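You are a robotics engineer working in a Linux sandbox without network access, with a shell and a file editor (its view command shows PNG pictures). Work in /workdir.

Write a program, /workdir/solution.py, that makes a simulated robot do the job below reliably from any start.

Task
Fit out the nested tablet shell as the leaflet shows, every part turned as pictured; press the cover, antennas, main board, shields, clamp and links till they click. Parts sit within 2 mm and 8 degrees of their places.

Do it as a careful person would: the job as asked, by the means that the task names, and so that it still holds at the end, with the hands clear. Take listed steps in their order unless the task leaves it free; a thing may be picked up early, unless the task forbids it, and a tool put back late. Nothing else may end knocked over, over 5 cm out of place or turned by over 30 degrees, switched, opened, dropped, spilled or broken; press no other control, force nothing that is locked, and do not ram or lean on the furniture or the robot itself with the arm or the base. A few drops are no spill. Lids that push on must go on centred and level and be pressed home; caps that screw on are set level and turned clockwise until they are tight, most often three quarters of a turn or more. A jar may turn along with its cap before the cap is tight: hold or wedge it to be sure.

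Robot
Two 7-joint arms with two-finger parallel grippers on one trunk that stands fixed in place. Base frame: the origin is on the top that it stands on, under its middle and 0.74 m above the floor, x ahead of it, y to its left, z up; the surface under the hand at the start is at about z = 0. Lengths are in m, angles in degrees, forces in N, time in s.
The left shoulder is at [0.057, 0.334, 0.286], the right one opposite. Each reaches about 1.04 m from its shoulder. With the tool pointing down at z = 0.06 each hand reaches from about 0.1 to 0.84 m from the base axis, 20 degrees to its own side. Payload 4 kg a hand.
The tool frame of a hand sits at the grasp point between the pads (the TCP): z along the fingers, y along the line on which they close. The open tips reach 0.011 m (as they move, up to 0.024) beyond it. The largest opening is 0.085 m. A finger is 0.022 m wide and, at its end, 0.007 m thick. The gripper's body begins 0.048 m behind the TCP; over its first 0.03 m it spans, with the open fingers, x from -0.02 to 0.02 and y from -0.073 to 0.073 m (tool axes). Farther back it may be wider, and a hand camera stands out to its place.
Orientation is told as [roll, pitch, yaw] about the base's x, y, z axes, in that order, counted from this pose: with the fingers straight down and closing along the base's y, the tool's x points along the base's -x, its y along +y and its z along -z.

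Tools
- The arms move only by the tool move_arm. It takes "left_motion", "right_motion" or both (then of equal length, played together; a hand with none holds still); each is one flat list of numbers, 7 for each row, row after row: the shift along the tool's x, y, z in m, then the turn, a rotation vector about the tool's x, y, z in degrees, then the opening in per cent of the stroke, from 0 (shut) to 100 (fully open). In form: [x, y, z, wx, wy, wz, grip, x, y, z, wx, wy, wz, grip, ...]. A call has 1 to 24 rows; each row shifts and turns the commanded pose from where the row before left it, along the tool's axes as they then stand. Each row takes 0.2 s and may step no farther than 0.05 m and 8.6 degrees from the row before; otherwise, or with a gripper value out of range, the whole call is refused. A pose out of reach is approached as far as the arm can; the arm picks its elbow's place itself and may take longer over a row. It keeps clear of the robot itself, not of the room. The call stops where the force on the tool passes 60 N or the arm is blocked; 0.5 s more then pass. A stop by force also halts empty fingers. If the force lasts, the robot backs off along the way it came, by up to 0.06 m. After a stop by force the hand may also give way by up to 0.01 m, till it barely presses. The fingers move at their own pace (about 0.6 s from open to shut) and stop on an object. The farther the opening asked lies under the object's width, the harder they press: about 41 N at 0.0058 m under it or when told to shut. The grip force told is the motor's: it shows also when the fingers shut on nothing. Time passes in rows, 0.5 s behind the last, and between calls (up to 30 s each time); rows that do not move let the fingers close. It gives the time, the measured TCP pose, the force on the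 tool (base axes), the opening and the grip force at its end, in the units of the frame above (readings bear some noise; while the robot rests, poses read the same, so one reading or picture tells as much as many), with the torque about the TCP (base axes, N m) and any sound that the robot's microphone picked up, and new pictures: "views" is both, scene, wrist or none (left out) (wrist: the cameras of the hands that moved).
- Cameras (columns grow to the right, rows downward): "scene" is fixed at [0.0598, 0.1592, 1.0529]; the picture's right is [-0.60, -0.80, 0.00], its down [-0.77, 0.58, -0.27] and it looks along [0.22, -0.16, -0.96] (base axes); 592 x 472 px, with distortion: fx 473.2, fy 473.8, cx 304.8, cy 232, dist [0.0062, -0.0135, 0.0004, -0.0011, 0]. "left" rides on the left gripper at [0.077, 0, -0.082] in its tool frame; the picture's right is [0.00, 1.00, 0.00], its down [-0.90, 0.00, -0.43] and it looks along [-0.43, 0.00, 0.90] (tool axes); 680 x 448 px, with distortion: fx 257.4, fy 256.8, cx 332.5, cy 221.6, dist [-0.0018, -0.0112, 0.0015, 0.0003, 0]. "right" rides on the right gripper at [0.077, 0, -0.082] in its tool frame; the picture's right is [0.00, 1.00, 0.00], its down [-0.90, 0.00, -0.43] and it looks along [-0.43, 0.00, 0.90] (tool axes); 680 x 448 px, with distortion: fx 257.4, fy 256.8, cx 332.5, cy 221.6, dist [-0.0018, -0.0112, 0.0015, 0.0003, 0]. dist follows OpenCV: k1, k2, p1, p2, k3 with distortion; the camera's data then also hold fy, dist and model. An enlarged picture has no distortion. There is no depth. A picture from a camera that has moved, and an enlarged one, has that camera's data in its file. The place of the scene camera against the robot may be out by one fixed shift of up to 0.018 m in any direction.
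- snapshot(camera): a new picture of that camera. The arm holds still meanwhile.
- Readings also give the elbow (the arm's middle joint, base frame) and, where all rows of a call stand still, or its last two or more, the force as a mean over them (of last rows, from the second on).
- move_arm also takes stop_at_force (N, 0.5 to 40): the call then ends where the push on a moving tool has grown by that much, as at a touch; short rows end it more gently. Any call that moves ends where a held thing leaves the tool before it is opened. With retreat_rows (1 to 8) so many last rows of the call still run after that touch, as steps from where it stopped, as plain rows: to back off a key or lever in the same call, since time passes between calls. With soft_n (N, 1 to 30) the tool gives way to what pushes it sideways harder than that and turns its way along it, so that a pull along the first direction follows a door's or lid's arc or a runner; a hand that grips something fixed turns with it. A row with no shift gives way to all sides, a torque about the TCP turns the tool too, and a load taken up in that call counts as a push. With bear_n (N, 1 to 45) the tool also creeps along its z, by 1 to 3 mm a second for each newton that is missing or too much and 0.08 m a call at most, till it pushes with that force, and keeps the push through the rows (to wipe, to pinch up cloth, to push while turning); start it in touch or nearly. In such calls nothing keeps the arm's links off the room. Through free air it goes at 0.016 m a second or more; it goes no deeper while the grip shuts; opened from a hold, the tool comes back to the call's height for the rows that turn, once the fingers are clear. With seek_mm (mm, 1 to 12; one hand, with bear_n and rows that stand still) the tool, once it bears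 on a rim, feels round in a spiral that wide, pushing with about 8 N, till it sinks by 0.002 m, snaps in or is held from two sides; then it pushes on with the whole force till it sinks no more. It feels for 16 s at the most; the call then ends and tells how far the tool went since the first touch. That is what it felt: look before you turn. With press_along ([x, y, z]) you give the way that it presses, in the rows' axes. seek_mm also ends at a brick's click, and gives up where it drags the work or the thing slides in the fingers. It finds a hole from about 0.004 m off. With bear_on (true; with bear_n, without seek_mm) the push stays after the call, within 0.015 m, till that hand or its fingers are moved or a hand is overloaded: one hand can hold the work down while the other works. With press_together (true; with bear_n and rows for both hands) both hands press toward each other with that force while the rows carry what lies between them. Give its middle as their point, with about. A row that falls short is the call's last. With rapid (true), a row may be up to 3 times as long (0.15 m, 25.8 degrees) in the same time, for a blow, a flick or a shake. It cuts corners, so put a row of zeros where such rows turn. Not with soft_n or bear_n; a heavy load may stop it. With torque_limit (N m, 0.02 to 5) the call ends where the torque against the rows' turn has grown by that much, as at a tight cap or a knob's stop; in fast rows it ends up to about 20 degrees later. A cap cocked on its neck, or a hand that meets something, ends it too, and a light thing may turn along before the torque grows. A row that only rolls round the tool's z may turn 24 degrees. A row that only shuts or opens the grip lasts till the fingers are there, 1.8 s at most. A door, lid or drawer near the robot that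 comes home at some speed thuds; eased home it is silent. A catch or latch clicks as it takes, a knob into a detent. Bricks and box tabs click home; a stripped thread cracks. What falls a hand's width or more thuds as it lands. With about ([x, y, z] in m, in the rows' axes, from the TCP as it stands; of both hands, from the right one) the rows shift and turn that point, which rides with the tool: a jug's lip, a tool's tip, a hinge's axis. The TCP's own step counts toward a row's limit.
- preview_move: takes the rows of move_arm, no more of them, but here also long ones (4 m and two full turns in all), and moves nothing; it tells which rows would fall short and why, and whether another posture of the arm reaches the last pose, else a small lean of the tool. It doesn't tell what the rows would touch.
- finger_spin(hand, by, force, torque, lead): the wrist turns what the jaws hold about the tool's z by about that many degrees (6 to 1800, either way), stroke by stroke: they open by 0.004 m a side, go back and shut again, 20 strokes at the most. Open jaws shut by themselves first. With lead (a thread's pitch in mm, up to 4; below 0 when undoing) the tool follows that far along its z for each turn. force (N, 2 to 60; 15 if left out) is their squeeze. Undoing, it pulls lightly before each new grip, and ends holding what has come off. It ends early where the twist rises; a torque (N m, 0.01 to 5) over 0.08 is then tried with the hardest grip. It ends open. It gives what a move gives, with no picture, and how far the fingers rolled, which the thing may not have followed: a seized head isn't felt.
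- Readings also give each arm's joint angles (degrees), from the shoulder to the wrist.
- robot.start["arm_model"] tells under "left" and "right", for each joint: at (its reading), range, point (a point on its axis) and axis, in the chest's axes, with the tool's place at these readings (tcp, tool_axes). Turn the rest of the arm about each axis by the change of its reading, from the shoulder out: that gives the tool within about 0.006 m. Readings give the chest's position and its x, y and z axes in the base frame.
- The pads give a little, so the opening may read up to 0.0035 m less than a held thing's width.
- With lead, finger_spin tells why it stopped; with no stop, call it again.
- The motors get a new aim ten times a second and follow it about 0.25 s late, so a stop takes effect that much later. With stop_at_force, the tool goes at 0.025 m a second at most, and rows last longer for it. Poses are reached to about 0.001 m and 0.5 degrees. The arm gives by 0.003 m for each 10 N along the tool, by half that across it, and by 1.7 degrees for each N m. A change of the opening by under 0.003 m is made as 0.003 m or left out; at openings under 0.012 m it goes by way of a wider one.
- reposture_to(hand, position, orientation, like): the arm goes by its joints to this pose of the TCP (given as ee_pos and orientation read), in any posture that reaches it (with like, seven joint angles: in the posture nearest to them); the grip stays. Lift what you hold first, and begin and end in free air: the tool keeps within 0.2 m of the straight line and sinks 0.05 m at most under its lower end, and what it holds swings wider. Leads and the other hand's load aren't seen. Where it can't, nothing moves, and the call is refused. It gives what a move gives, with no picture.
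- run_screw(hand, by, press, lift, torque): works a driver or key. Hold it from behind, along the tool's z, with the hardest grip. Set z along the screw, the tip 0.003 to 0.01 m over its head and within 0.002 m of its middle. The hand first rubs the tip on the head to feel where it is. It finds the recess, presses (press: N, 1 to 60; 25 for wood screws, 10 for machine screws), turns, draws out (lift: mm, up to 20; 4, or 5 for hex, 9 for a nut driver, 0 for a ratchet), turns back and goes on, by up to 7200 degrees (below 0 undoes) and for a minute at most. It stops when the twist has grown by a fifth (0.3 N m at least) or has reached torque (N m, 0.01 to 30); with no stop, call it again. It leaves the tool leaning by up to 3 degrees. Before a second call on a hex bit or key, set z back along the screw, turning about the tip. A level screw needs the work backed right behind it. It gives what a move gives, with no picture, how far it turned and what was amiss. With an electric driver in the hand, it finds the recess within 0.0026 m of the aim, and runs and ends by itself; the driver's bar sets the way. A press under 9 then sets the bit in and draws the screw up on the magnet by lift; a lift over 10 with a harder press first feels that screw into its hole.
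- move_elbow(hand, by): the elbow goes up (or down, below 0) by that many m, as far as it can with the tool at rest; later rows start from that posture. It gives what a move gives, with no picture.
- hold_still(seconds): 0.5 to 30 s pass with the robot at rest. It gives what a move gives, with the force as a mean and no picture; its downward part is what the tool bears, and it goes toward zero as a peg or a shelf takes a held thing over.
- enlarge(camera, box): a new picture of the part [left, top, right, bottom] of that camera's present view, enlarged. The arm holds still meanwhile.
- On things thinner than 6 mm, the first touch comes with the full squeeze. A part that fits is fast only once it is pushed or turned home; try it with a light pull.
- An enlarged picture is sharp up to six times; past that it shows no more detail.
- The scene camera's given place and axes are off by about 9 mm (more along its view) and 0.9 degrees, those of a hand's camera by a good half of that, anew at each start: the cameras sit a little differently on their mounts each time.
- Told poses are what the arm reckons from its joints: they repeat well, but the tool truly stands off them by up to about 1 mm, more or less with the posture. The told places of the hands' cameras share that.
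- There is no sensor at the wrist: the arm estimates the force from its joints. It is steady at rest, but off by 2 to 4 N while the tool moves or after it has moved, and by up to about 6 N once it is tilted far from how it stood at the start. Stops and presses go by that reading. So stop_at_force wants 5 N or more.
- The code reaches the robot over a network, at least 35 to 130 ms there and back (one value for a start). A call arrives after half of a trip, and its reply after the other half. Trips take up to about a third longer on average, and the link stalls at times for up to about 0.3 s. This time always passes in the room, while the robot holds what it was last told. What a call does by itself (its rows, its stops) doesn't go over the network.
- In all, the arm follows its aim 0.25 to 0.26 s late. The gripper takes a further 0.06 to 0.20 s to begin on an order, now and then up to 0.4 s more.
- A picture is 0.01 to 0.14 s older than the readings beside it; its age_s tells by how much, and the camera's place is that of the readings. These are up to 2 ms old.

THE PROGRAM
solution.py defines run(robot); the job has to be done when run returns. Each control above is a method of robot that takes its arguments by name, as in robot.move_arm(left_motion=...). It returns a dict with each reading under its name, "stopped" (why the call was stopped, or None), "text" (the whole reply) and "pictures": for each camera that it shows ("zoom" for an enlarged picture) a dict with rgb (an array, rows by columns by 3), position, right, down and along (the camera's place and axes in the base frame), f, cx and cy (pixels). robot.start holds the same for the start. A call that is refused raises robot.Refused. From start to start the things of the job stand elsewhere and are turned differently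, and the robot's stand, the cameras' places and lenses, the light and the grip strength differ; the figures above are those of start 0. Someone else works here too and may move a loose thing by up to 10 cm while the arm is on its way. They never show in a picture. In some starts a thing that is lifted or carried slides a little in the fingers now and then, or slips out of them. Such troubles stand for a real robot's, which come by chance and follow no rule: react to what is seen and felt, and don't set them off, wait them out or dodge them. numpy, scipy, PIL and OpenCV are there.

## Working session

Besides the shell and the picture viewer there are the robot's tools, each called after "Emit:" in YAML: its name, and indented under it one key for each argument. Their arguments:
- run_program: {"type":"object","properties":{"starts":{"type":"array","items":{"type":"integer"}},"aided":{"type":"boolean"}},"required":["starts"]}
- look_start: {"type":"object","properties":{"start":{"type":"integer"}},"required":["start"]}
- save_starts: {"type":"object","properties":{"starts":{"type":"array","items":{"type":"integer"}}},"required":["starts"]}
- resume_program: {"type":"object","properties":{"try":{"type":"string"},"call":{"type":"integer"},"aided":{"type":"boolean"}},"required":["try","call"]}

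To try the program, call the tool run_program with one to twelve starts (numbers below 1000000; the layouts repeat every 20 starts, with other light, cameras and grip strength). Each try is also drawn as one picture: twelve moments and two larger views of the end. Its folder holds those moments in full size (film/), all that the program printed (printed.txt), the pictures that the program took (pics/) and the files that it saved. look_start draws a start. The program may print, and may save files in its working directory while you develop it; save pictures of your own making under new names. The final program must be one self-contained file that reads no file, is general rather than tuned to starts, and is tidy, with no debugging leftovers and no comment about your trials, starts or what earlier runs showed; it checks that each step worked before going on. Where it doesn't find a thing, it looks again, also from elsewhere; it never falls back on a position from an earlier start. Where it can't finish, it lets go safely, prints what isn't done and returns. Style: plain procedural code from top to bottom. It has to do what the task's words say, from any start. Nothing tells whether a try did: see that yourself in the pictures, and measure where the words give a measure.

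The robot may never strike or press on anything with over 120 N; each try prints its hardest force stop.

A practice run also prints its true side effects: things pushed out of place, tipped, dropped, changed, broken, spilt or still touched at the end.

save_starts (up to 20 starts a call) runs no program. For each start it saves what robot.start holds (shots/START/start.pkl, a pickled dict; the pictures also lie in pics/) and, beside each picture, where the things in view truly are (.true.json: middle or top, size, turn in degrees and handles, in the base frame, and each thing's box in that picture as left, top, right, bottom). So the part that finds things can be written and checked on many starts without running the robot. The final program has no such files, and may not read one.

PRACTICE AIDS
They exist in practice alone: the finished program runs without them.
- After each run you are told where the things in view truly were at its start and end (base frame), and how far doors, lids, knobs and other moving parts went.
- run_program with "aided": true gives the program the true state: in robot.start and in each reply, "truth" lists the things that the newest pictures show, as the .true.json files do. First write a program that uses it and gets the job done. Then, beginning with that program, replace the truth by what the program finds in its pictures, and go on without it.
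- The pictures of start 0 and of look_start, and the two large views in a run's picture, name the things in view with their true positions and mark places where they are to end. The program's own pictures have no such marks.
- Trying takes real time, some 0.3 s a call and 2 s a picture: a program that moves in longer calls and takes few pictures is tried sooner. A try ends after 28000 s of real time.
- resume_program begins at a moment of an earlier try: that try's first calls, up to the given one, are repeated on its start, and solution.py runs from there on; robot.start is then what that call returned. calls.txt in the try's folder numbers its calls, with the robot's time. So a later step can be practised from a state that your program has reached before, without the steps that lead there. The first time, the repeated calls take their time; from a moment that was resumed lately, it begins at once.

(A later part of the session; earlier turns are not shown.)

View /workdir/v/t.png

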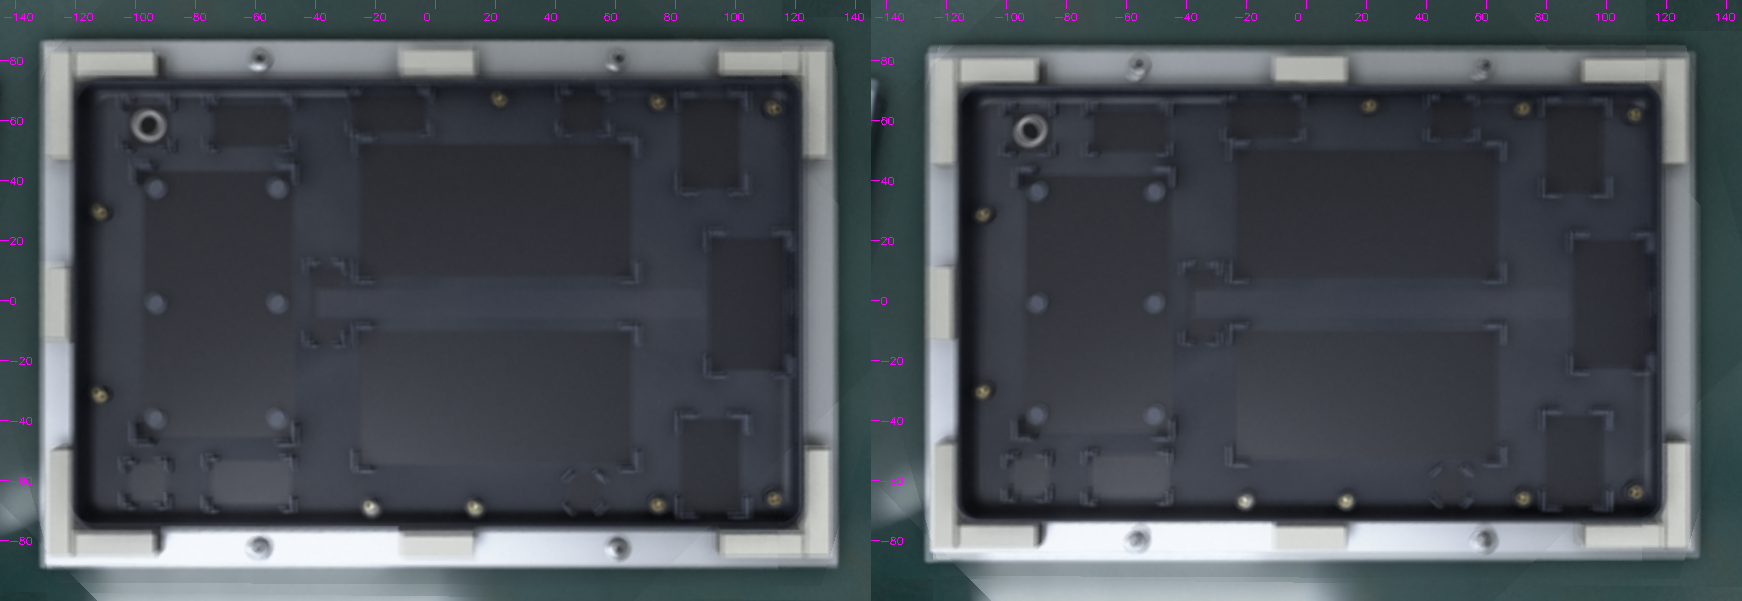

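```bash
cd /workdir && wc -l src/*.py && cat src/a_*.py src/b_*.py
```

```text
  434 src/a_motion.py
  154 src/b_shell.py
  239 src/c_parts.py
  223 src/d_plan.py
  185 src/e_look.py
  150 src/f_handle.py
  169 src/g_run.py
 1554 total
from collections import Counter, namedtuple
from functools import lru_cache
from itertools import islice, product
from types import SimpleNamespace

import cv2
import numpy as np
from scipy.ndimage import gaussian_filter1d, maximum_filter1d
from scipy.optimize import least_squares
from scipy.spatial.transform import Rotation

# A frame maps its own points to the base: origin + axes @ point.
Frame = namedtuple("Frame", "origin axes")
# A pose of a hand: its TCP, its turn about the vertical, its lean about the closing line and the slope of that line.
Pose = namedtuple("Pose", "position yaw lean roll", defaults=[0.0, 0.0])

UP = np.array([0.0, 0.0, 1.0])
ORIGIN = Frame(np.zeros(3), np.eye(3))
FINGERS_DOWN = np.diag([-1.0, 1.0, -1.0])
STROKE = 85.0
CLEAR_HEIGHT = 65.0
UPPER_ARM, FOREARM, WRIST_BEHIND = 420.8, 314.3, 309.5
WRIST_REACH = (252.0, 715.0)
LEAST_SHOULDER_BEND, LEAST_WRIST_BEND = np.radians([12, 5])
WRIST_DEAD_ZONE = 25.0
# How far the fingertips reach beyond the TCP at these openings.
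TIP_GAPS = [0.0, 12.0, 21.0, 30.0, 45.0, 50.5, 69.0, 85.0]
TIP_REACH = [23.9, 24.0, 23.8, 23.3, 21.6, 20.6, 16.3, 10.8]
# The outermost points of a hand in its tool frame: fingertips, knuckles, camera and wrist.
HAND_OUTLINE = np.array([(x, y * side, z) for side in (-1, 1) for x, y, z in (
    (11, 40, 20), (-11, 40, 20), (20, 73, -48), (-20, 73, -48), (98, 20, -68), (50, 50, -140), (-50, 50, -140))])
CAMERA_SEAT = np.array([77.0, 0.0, -82.0])
# Ways to look at a point: so many degrees further ahead, so many aside, and with the hand leaning so.
OTHER_SIGHTS = [(0, 0, 0), (-12, 0, 0), (13, 0, 0), (26, 0, 0), (0, 12, 0), (0, -12, 0), (0, 24, 0), (0, -24, 0),
                (16, 0, -15), (26, 0, -25), (18, 24, -15), (18, -24, -15), (36, 0, -35), (30, 24, -30), (30, -24, -30)]


class Trouble(Exception):
    """A step did not work out."""


class Missing(Trouble):
    """A part is not where it was thought to be."""


class OutOfSight(Missing):
    """A hand cannot bring its camera over a place."""


# ---------------------------------------------------------------- geometry

def turn(axis, degrees):
    return Rotation.from_euler(axis, degrees, degrees=True).as_matrix()


def small_turn(vector):
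    return Rotation.from_rotvec(vector, degrees=True).as_matrix()


def wrap(degrees, period=360.0):
    return (degrees + period / 2) % period - period / 2


def leg(hypotenuse, other_leg):
    return np.sqrt(max(hypotenuse ** 2 - other_leg ** 2, 0))


def level_frame(x, y, z, yaw):
    return Frame(np.array([x, y, z], float), turn("z", yaw))


def yaw_of(frame):
    return np.degrees(np.arctan2(frame.axes[1, 0], frame.axes[0, 0]))


def tilt_of(frame):
    return np.degrees(np.arccos(np.clip(frame.axes[2, 2], -1, 1)))


def outward(frame, points):
    return frame.origin + np.asarray(points, float) @ frame.axes.T


def inward(frame, points):
    return (np.asarray(points, float) - frame.origin) @ frame.axes


def compose(outer, inner):
    return Frame(outward(outer, inner.origin), outer.axes @ inner.axes)


def relative(outer, frame):
    return Frame(inward(outer, frame.origin), outer.axes.T @ frame.axes)


def at_level(frame, level):
    return frame._replace(origin=np.array([*frame.origin[:2], level]))


def levelled(frame):
    return level_frame(*frame.origin, yaw_of(frame))


def nudged(frame, change):
    return compose(frame, Frame(np.asarray(change[:3], float), small_turn(change[3:])))


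def corners(half_x, half_y, z=0.0):
    return np.array([[-half_x, -half_y, z], [half_x, -half_y, z], [half_x, half_y, z], [-half_x, half_y, z]])


def lowest_level(frame, size):
    return outward(frame, corners(size[0] / 2, size[1] / 2))[:, 2].min()


# ---------------------------------------------------------------- moving the hands

def tool_frame(pose):
    return Frame(np.asarray(pose.position, float), turn("ZYX", pose[1:]) @ FINGERS_DOWN)


def pose_of(tool):
    return Pose(tool.origin, *Rotation.from_matrix(tool.axes @ FINGERS_DOWN).as_euler("ZYX", degrees=True))


def raised(pose, by):
    return pose._replace(position=pose.position + UP * by)


def at_height(pose, z):
    return raised(pose, z - pose.position[2])


def make_hand(robot, name):
    """The record of one arm: its readings, its last aim and what is known of its camera."""
    start = robot.start
    shoulder = np.add(start["chest position"], start["arm_model"][name]["point"][1]) * 1000
    hand = SimpleNamespace(robot=robot, name=name, side=1 if name == "left" else -1, shoulder=shoulder,
                           opening=STROKE, tip_error=0.0, shell=None, parked=False, clicked=False)
    take_reading(hand, start)
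    hand.aim = hand.tool
    hand.lens = start["pictures"][name]
    hand.mount = relative(hand.tool, told_camera(hand.lens))
    hand.mount_error = ORIGIN
    pose = pose_of(hand.tool)
    winding = bearing(hand, pose) + 180 - hand.side * hand.joints[6]
    hand.pose = pose._replace(yaw=winding + wrap(pose.yaw - winding))
    return hand


def take_reading(hand, reply):
    axes = turn("xyz", reply[hand.name + "_orientation"]) @ FINGERS_DOWN
    hand.tool = Frame(np.array(reply[hand.name + "_ee_pos"]) * 1000, axes)
    hand.gap = reply[hand.name + "_finger_gap"] * 1000
    hand.squeeze = reply[hand.name + "_gripper_force"]
    hand.force = np.array(reply[hand.name + "_contact_force"])
    hand.joints = reply[hand.name + "_joint angles"]
    hand.clicked |= "snap" in reply["text"] or "click" in reply["text"]


def tip_reach(hand, gap):
    return np.interp(gap, TIP_GAPS, TIP_REACH) + hand.tip_error


def wrist_from_shoulder(hand, pose):
    return outward(tool_frame(pose), [0, 0, -WRIST_BEHIND]) - hand.shoulder


def bearing(hand, pose):
    x, y, _ = wrist_from_shoulder(hand, pose)
    return np.degrees(np.arctan2(y, x))


def unwound(hand, pose):
    """The same pose with its yaw counted so that the last joint stays inside its range on the way."""
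    base = bearing(hand, pose)
    return pose._replace(yaw=base + (pose.yaw - base) % 360)


def clear_of_room(hand, pose):
    """Whether the hand keeps off the leaflet that leans behind the shell, and off the ends of the bench."""
    if hand.shell is None:
        return True
    x, y, z = inward(hand.shell, outward(tool_frame(pose), HAND_OUTLINE)).T
    return bool(np.all((np.abs(x) < 640) & (y < np.where(np.abs(x) < 290, 135 + z / 2, 350))))


def clear_of_other_arm(hand, pose):
    """Whether the wrist keeps off the other arm, which leans forward when it is parked, and the hand off its foot."""
    tool, foot = tool_frame(pose), hand.shoulder[:2] * [1, -1]
    return (np.linalg.norm(outward(tool, [0, 0, -WRIST_BEHIND])[:2] - foot - [35, 0]) > 128
            and np.linalg.norm(outward(tool, HAND_OUTLINE)[:, :2] - foot, axis=1).min() > 80)


def out_of_range(hand, pose):
    """How far the wrist is too far out (above 0) or too far in (below 0).
    Too far in is also where the upper arm would stand upright, or the hand come in line with the forearm."""
    x, y, z = wrist_from_shoulder(hand, pose)
    radius = np.hypot(x, y)
    near, far = (leg(reach, z) for reach in WRIST_REACH)
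    upper, fore = LEAST_SHOULDER_BEND, LEAST_WRIST_BEND + np.arcsin(tool_frame(pose).axes[:2, 2] @ [x, y] / radius)
    near = max(near, UPPER_ARM * np.sin(upper) + leg(FOREARM, UPPER_ARM * np.cos(upper) - z),
               FOREARM * np.sin(fore) + leg(UPPER_ARM, FOREARM * np.cos(fore) + z))
    return radius - np.clip(radius, near, far)


def within_reach(hand, pose):
    return (out_of_range(hand, pose) == 0 and clear_of_room(hand, pose) and clear_of_other_arm(hand, pose)
            and abs(wrap(pose.yaw - bearing(hand, pose))) >= WRIST_DEAD_ZONE)


def path(hand, start, goal, step, angle):
    """Tool frames from start to goal: a straight line, bent where the wrist would come too near or too far."""
    at_ends = [0, out_of_range(hand, start), out_of_range(hand, goal)]
    line = np.linspace([*start.position, *start[1:]], [*goal.position, *goal[1:]], 40)
    for row in line[1:-1]:
        pose = Pose(row[:3], *row[3:])
        excess = out_of_range(hand, pose)
        row[:3] -= turn("z", bearing(hand, pose))[:, 0] * (excess - np.clip(excess, min(at_ends), max(at_ends)))
    steps = np.diff(line, axis=0)
    lengths = np.maximum(np.linalg.norm(steps[:, :3], axis=1) / step, np.linalg.norm(steps[:, 3:], axis=1) / angle)
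    gone = np.cumsum([0, *(lengths + 1e-9)])
    stops = np.linspace(0, gone[-1], int(np.ceil(gone[-1])) + 1)[1:]
    rows = np.column_stack([np.interp(stops, gone, column) for column in line.T])
    return [tool_frame(Pose(row[:3], *row[3:])) for row in rows]


def rows_along(start, frames, opening):
    rows = []
    for before, frame in zip([start] + frames, frames):
        step = relative(before, frame)
        spin = Rotation.from_matrix(step.axes).as_rotvec(degrees=True)
        rows += [*(step.origin / 1000), *spin, np.clip(100 * opening / STROKE, 0, 100)]
    return [float(value) for value in rows]


def send(hand, frames, **options):
    """Moves the tool through these frames and gives the reply of the last call."""
    hand.parked = False
    for first in range(0, len(frames), 24):
        batch = frames[first:first + 24]
        motion = {hand.name + "_motion": rows_along(hand.aim, batch, hand.opening)}
        reply = hand.robot.move_arm(**motion, views="none", **options)
        take_reading(hand, reply)
        hand.aim = batch[-1]
        if reply["stopped"] or "fell short" in reply["text"]:
            hand.aim, hand.pose = hand.tool, unwound(hand, pose_of(hand.tool))
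            break
    return reply


def trust_reading(hand, share):
    """In free air the measured pose tells where the robot's own aim lies."""
    error = relative(hand.aim, hand.tool)
    spin = Rotation.from_matrix(error.axes).as_rotvec(degrees=True)
    hand.aim = compose(hand.aim, Frame(error.origin * share, small_turn(spin * share)))


def move(hand, goal, step=35.0, **options):
    """One move to the goal, which may end in contact."""
    goal = unwound(hand, goal)
    frames = path(hand, hand.pose, goal, step, 7.5)
    hand.pose = goal
    return send(hand, frames, **options)


def go(hand, goal, step=35.0, across=5.0, upward=5.0):
    """Moves through free air and checks that the hand got there; it aims anew till it is within these bounds."""
    for _ in range(12):
        drift = 5 + 0.02 * np.linalg.norm(goal.position - hand.pose.position)
        reply = move(hand, goal, step)
        miss = hand.tool.origin - goal.position
        if reply["stopped"] or np.linalg.norm(miss) > drift or np.linalg.norm(hand.force) > 15:
            raise Trouble(f"the {hand.name} hand did not get through ({reply['stopped'] or 'something holds it back'})")
        trust_reading(hand, 1 - 1.2 / max(np.linalg.norm(miss), 2))
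        if np.all(np.abs(miss) <= [across, across, upward]):
            break


def travel(hand, goal, height, step=35.0):
    """Goes up to a free height, across, and down to the goal."""
    height = max(height, min(goal.position[2], hand.pose.position[2]))
    if hand.pose.position[2] < height - 1:
        go(hand, at_height(hand.pose, height), step)
    go(hand, at_height(goal, max(height, goal.position[2])), step)
    if goal.position[2] < height:
        go(hand, goal, step)


def set_opening(hand, opening):
    hand.opening = opening
    return send(hand, [hand.aim])


def can_follow(hand, poses):
    """Whether the arm reaches these poses one after the other, clear of the rest of the robot."""
    if not all(within_reach(hand, pose) for pose in poses):
        return False
    poses = [unwound(hand, pose) for pose in poses]
    onward = [frame for start, goal in zip(poses, poses[1:]) for frame in path(hand, start, goal, 100.0, 45.0)]
    if not all(clear_of_room(hand, pose_of(frame)) for frame in onward):
        return False
    frames = path(hand, hand.pose, poses[0], 150.0, 60.0) + onward
    motion = {hand.name + "_motion": rows_along(hand.aim, frames[:24], hand.opening)}
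    try:
        return "fall short" not in hand.robot.preview_move(**motion)["text"]
    except hand.robot.Refused:
        return False


def askew(hand, degrees):
    """Whether the elbow has wandered to one side by so much, or over the shoulder."""
    return abs(hand.joints[2]) > degrees or hand.joints[1] < 0


def park(hand):
    """Takes the hand high up in front of its shoulder, clear of the work and of the other arm, with the elbow upright."""
    if hand.parked:
        return
    poses = {angle: Pose(hand.shoulder + turn("z", hand.side * angle) @ [405, 0, 195], 180.0) for angle in (0, 10, 20)}
    angle = max(angle for angle, pose in poses.items() if angle == 0 or hand.shell and within_reach(hand, pose))
    move(hand, at_height(hand.pose, max(hand.pose.position[2], 110.0)))
    move(hand, poses[angle])
    if askew(hand, 25) or hand.pose.position[2] != poses[angle].position[2]:
        try:
            take_reading(hand, hand.robot.reposture_to(hand=hand.name, position=list(poses[angle].position / 1000),
                                                       orientation=[0, 0, 180], like=[-angle, 15, 0, 58, 0, 107, angle]))
        except hand.robot.Refused:
            take_reading(hand, hand.robot.move_elbow(hand=hand.name, by=0.2))
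        hand.aim, hand.pose = hand.tool, unwound(hand, pose_of(hand.tool))
    if np.linalg.norm(hand.tool.origin - poses[angle].position) > 20:
        raise Trouble(f"the {hand.name} hand does not get out of the way")
    hand.parked = True


def take_turn(hand, hands):
    """Gives the bench to one hand."""
    for each in sorted(hands, key=lambda each: each is hand):
        if each is not hand or askew(each, 55):
            park(each)


# ---------------------------------------------------------------- pictures

def told_camera(picture):
    left, _, right = np.linalg.svd(np.array([picture["right"], picture["down"], picture["along"]]).T)
    return Frame(np.array(picture["position"]) * 1000, left @ right)


def make_view(hand, picture):
    """A picture with its camera's frame; the camera's place is reckoned from the TCP, on which it rides."""
    axes = told_camera(picture).axes
    told = Frame(hand.tool.origin + axes @ hand.mount.axes.T @ hand.mount.origin, axes)
    return SimpleNamespace(image=picture["rgb"], told=told, camera=compose(told, hand.mount_error), tool=hand.tool,
                           focal=np.array([picture["f"], picture.get("fy", picture["f"])]), dist=picture.get("dist"),
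                           centre=np.array([picture["cx"], picture["cy"]]) - 0.5)


def project(view, points):
    seen = inward(view.camera, points)
    flat = seen[..., :2] / np.maximum(seen[..., 2:], 1.0)
    if view.dist is not None:
        k1, k2, p1, p2, k3 = view.dist
        x, y = flat[..., 0], flat[..., 1]
        r2 = np.minimum(x * x + y * y, 3.0)
        radial = 1 + r2 * (k1 + r2 * (k2 + r2 * k3))
        flat = np.stack([x * radial + 2 * p1 * x * y + p2 * (r2 + 2 * x * x),
                         y * radial + p1 * (r2 + 2 * y * y) + 2 * p2 * x * y], -1)
    return flat * view.focal + view.centre


def sample(view, points):
    """The colours at a grid of points, and which of them lie in the picture."""
    pixels = project(view, points).astype(np.float32)
    height, width = view.image.shape[:2]
    inside = np.all((pixels > 1) & (pixels < [width - 2, height - 2]), -1)
    colours = cv2.remap(view.image.astype(np.float32), pixels[..., 0], pixels[..., 1], cv2.INTER_LINEAR)
    return colours, inside


def plan_grid(half_x, half_y, pitch):
    x = np.arange(-round(half_x / pitch), round(half_x / pitch) + 1) * pitch
    y = np.arange(-round(half_y / pitch), round(half_y / pitch) + 1) * pitch
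    return np.stack(np.broadcast_arrays(x[None, :], y[:, None], 0.0), -1)


def wide_view(hand):
    return make_view(hand, hand.robot.snapshot(camera=hand.name)["pictures"][hand.name])


def close_view(hand, points):
    """An enlarged picture that takes in these points, as far as the camera sees them, once the arm is at rest."""
    take_reading(hand, hand.robot.hold_still(seconds=0.5))
    whole = make_view(hand, hand.lens)
    whole.camera = compose(compose(hand.tool, hand.mount), hand.mount_error)
    pixels = project(whole, points)
    size = np.array(whole.image.shape[1::-1])
    low, high = np.clip(pixels.min(0), 0, size), np.clip(pixels.max(0), 0, size)
    extent = np.maximum(high - low, size / 6)
    low = np.clip((low + high - extent) / 2, 0, size - extent)
    box = [int(value) for value in (*low, *(low + extent))]
    return make_view(hand, hand.robot.enlarge(camera=hand.name, box=box)["pictures"]["zoom"])


def pose_to_see(point, yaw, lean, height, ahead, aside):
    """The pose at which the camera sees the point so many degrees ahead of straight down, and so many aside."""
    sight = turn("z", yaw) @ [np.tan(np.radians(ahead)), np.tan(np.radians(aside)), -1]
    camera = point - sight * (height - CAMERA_SEAT[2] - point[2])
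    return Pose(camera - outward(tool_frame(Pose(ORIGIN.origin, yaw, lean)), CAMERA_SEAT), yaw, lean)


def across_body(hand, pose):
    """By how many degrees the arm reaches farther over to the other side than is easy."""
    return max(-hand.side * bearing(hand, pose) - 65, 0)


def viewpoints(hand, point, yaw, height, ahead=7, turns=(0, 45, -45, 90, -90, 135, -135, 180)):
    """The poses from which the camera sees a point, each with how far it is from the one asked for."""
    options = []
    for turned, higher, (further, aside, lean) in product(turns, (0, 40, 80, 120, 160), OTHER_SIGHTS):
        pose = pose_to_see(point, yaw + turned, lean, height + higher, ahead + further, aside)
        if within_reach(hand, pose):
            degrees = abs(aside) + abs(further) - lean / 2 + across_body(hand, pose)
            options.append((abs(turned) / 90 + higher / 40 + degrees / 11, pose))
    return options


def go_to_look(hand, options):
    """Goes with open fingers to the cheapest of these poses that the arm can get to."""
    for _, pose in sorted(options, key=lambda option: option[0])[:12]:
        if can_follow(hand, [pose]):
            hand.opening = STROKE
            return travel(hand, pose, CLEAR_HEIGHT)
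    raise OutOfSight(f"the {hand.name} camera cannot get there")

# ---------------------------------------------------------------- the shell

FLOOR = 13.5
BOSSES = np.array([(-22, -67), (12, -67), (72, -66), (110, -64), (-111, -30), (-111, 30),
                   (20, 67), (72, 66), (110, 64)], float)
BOSSES = np.column_stack([BOSSES, np.full(len(BOSSES), 2.75)])


def spot_rectangle(grey, grid, half, bands, step):
    """Where a rectangle fits a plan picture best, and how well; 'bands' tells how bright it is up to how far out."""
    reach = np.hypot(*half) + max(bands)
    points = plan_grid(reach, reach, np.linalg.norm(grid[0, 1] - grid[0, 0]))
    best = (0.0, None)
    for yaw in np.arange(-180, 0, step):
        band = np.digitize((np.abs(points @ turn("z", yaw))[..., :2] - half).max(-1), list(bands))
        pattern = np.float32([*bands.values(), 0])[band]
        fit = cv2.matchTemplate(np.float32(grey), pattern, cv2.TM_CCOEFF_NORMED, mask=np.float32(band < len(bands)))
        fit[~np.isfinite(fit) | (fit > 1)] = 0
        row, column = np.add(np.unravel_index(fit.argmax(), fit.shape), len(points) // 2)
        if fit.max() > best[0]:
            best = (fit.max(), level_frame(*grid[row, column], yaw))
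    return best


def spot_nest(view):
    """The rough frame of the nest, a light rim round a dark shell, up to half a turn."""
    grid = plan_grid(350, 650, 2.0) + [*view.camera.origin[:2], FLOOR]
    colours, inside = sample(view, grid)
    grey = np.where(inside, colours.min(-1), np.median(colours[inside]))
    fit, nest = spot_rectangle(grey, grid, (118, 73), {0: 0.0, 14: 1.0, 24: 0.1}, 3.0)
    if fit < 0.5:
        raise Trouble("the nest does not show")
    return nest


def peak_offset(before, at, after):
    return 0.5 * (before - after) / np.minimum(before - 2 * at + after, -1e-9)


def find_bosses(view, shell, search):
    """The shell's brass inserts that show in the view: their numbers and the rays to them."""
    pitch, half = 0.15, 18
    radius = np.linalg.norm(plan_grid(half * pitch, half * pitch, pitch), axis=-1)
    ring = cv2.GaussianBlur(((radius > 0.7) & (radius < 1.65)).astype(np.float32), (0, 0), 1.5)
    numbers, rays = [], []
    for number, boss in enumerate(BOSSES):
        grid = outward(shell, boss + plan_grid(search + half * pitch, search + half * pitch, pitch))
        colours, inside = sample(view, grid)
        brass = colours[..., 0] - colours[..., 2] + 0.3 * colours.mean(-1)
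        fit = cv2.matchTemplate(brass, ring, cv2.TM_CCOEFF_NORMED)
        fit *= cv2.erode(inside.astype(np.uint8), np.ones(ring.shape, np.uint8))[half:-half, half:-half]
        row, column = np.unravel_index(fit.argmax(), fit.shape)
        if fit[row, column] > 0.78 and 0 < min(row, column) and max(row, column) < len(fit) - 1:
            fine = [peak_offset(*fit[row, column - 1:column + 2]), peak_offset(*fit[row - 1:row + 2, column]), 0]
            ray = inward(view.camera, grid[row + half, column + half] + shell.axes @ fine * pitch)
            numbers.append(number)
            rays.append(ray[:2] / ray[2])
    return np.array(numbers, int), np.reshape(rays, (-1, 2))


def boss_misses(camera, shell, numbers, rays):
    """How far, in mm across the line of sight, the inserts lie from the rays to them."""
    seen = inward(camera, outward(shell, BOSSES[numbers]))
    return seen[:, :2] - rays * seen[:, 2:]


def adjust_camera(hand, sightings):
    """Fits the camera's true seat on the hand and the shell's frame to all sightings of the inserts."""
    def unpack(values):
        mount_error = Frame(values[:3], small_turn(values[3:6]))
        shell = level_frame(*(hand.shell.origin + [*values[6:8], 0]), yaw_of(hand.shell) + values[8])
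        return mount_error, shell, values[9:].reshape(-1, 6)

    def misses(values):
        mount_error, shell, arm_errors = unpack(values)
        found = []
        for (told, numbers, rays), error in zip(sightings, arm_errors):
            camera = compose(told, mount_error)
            camera = Frame(camera.origin + error[:3], small_turn(error[3:]) @ camera.axes)
            found.append(boss_misses(camera, shell, numbers, rays).ravel() / 0.05)
        priors = [values[:3] / 6, values[3:6] / 0.6, (arm_errors / [0.3, 0.3, 0.2, 0.06, 0.06, 0.03]).ravel()]
        return np.concatenate(found + priors)

    solution = least_squares(misses, np.zeros(9 + 6 * len(sightings)), loss="soft_l1", f_scale=2.0)
    hand.mount_error, hand.shell, _ = unpack(solution.x)
    return 0.05 * np.median(np.abs(solution.fun[:sum(rays.size for _, _, rays in sightings)]))


def calibrate(hand, shell):
    """Looks at the shell from several sides, to learn where it and this hand's camera truly are."""
    hand.shell, sightings = shell, []
    for angle, height in ((0, 170), (45, 220), (90, 210), (135, 220), (180, 170), (225, 220), (270, 210), (315, 220)):
        if len(sightings) == 5:
            break
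        try:
            yaw = yaw_of(shell) % 180 - 90 + hand.side * angle
            go_to_look(hand, viewpoints(hand, hand.shell.origin, yaw, height, turns=[0]))
        except OutOfSight:
            continue
        view = close_view(hand, outward(hand.shell, corners(130, 85)))
        options = [hand.shell]
        if not sightings:
            options.append(compose(hand.shell, level_frame(0, 0, 0, 180)))
        results = [find_bosses(view, option, 13.0) for option in options]
        best = int(np.argmax([len(numbers) for numbers, _ in results]))
        if len(results[best][0]) >= (4 if sightings else 6):
            hand.shell = options[best]
            sightings.append((view.told, *results[best]))
            miss = adjust_camera(hand, sightings)
    if len(sightings) < 3 or miss > 0.15:
        raise Trouble(f"the {hand.name} camera does not see the shell well enough")


def feel_floor(hand):
    """Touches the shell's floor with the shut fingers, which tells their true height."""
    for spot in ((19, 31, 0), (19, -31, 0), (-73, 0, 0)):
        for angle in (90, 180):
            above = Pose(outward(hand.shell, spot) + UP * (TIP_REACH[0] + 4), yaw_of(hand.shell) + angle * hand.side)
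            if can_follow(hand, [above]):
                hand.opening = 0.0
                travel(hand, above, 90.0)
                move(hand, raised(above, -6.5), step=1.5)
                hand.tip_error = hand.tool.origin[2] + 0.1 - FLOOR - TIP_REACH[0]
                move(hand, raised(above, 30))
                if abs(hand.tip_error) > 1.8:
                    raise Trouble("the shell's floor is not where the camera sees it")
                return
    raise Trouble(f"the {hand.name} hand does not reach the shell")


def find_shell(hands):
    """Looks down from several places until the nest shows, and fits both arms to the shell in it."""
    for x, y in ((400, 100), (400, -100), (400, 300), (400, -300), (460, 150), (360, -100)):
        hand = hands[0] if y > 0 else hands[1]
        pose = Pose(np.array([x, y, 340.0]), 0.0, 15.0)
        pose = pose._replace(yaw=hand.side * max(0, hand.side * bearing(hand, pose) + 35))
        try:
            take_turn(hand, hands)
            if not can_follow(hand, [pose]):
                continue
            travel(hand, pose, 250.0)
            shell = spot_nest(wide_view(hand))
            for each in sorted(hands, key=lambda each: each.parked):
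                take_turn(each, hands)
                calibrate(each, shell)
                feel_floor(each)
                shell = each.shell
            return
        except Trouble as trouble:
            print(f"{trouble}; looking from elsewhere")
            for each in hands:
                each.shell = None
    raise Trouble("the shell is nowhere to be seen")
```

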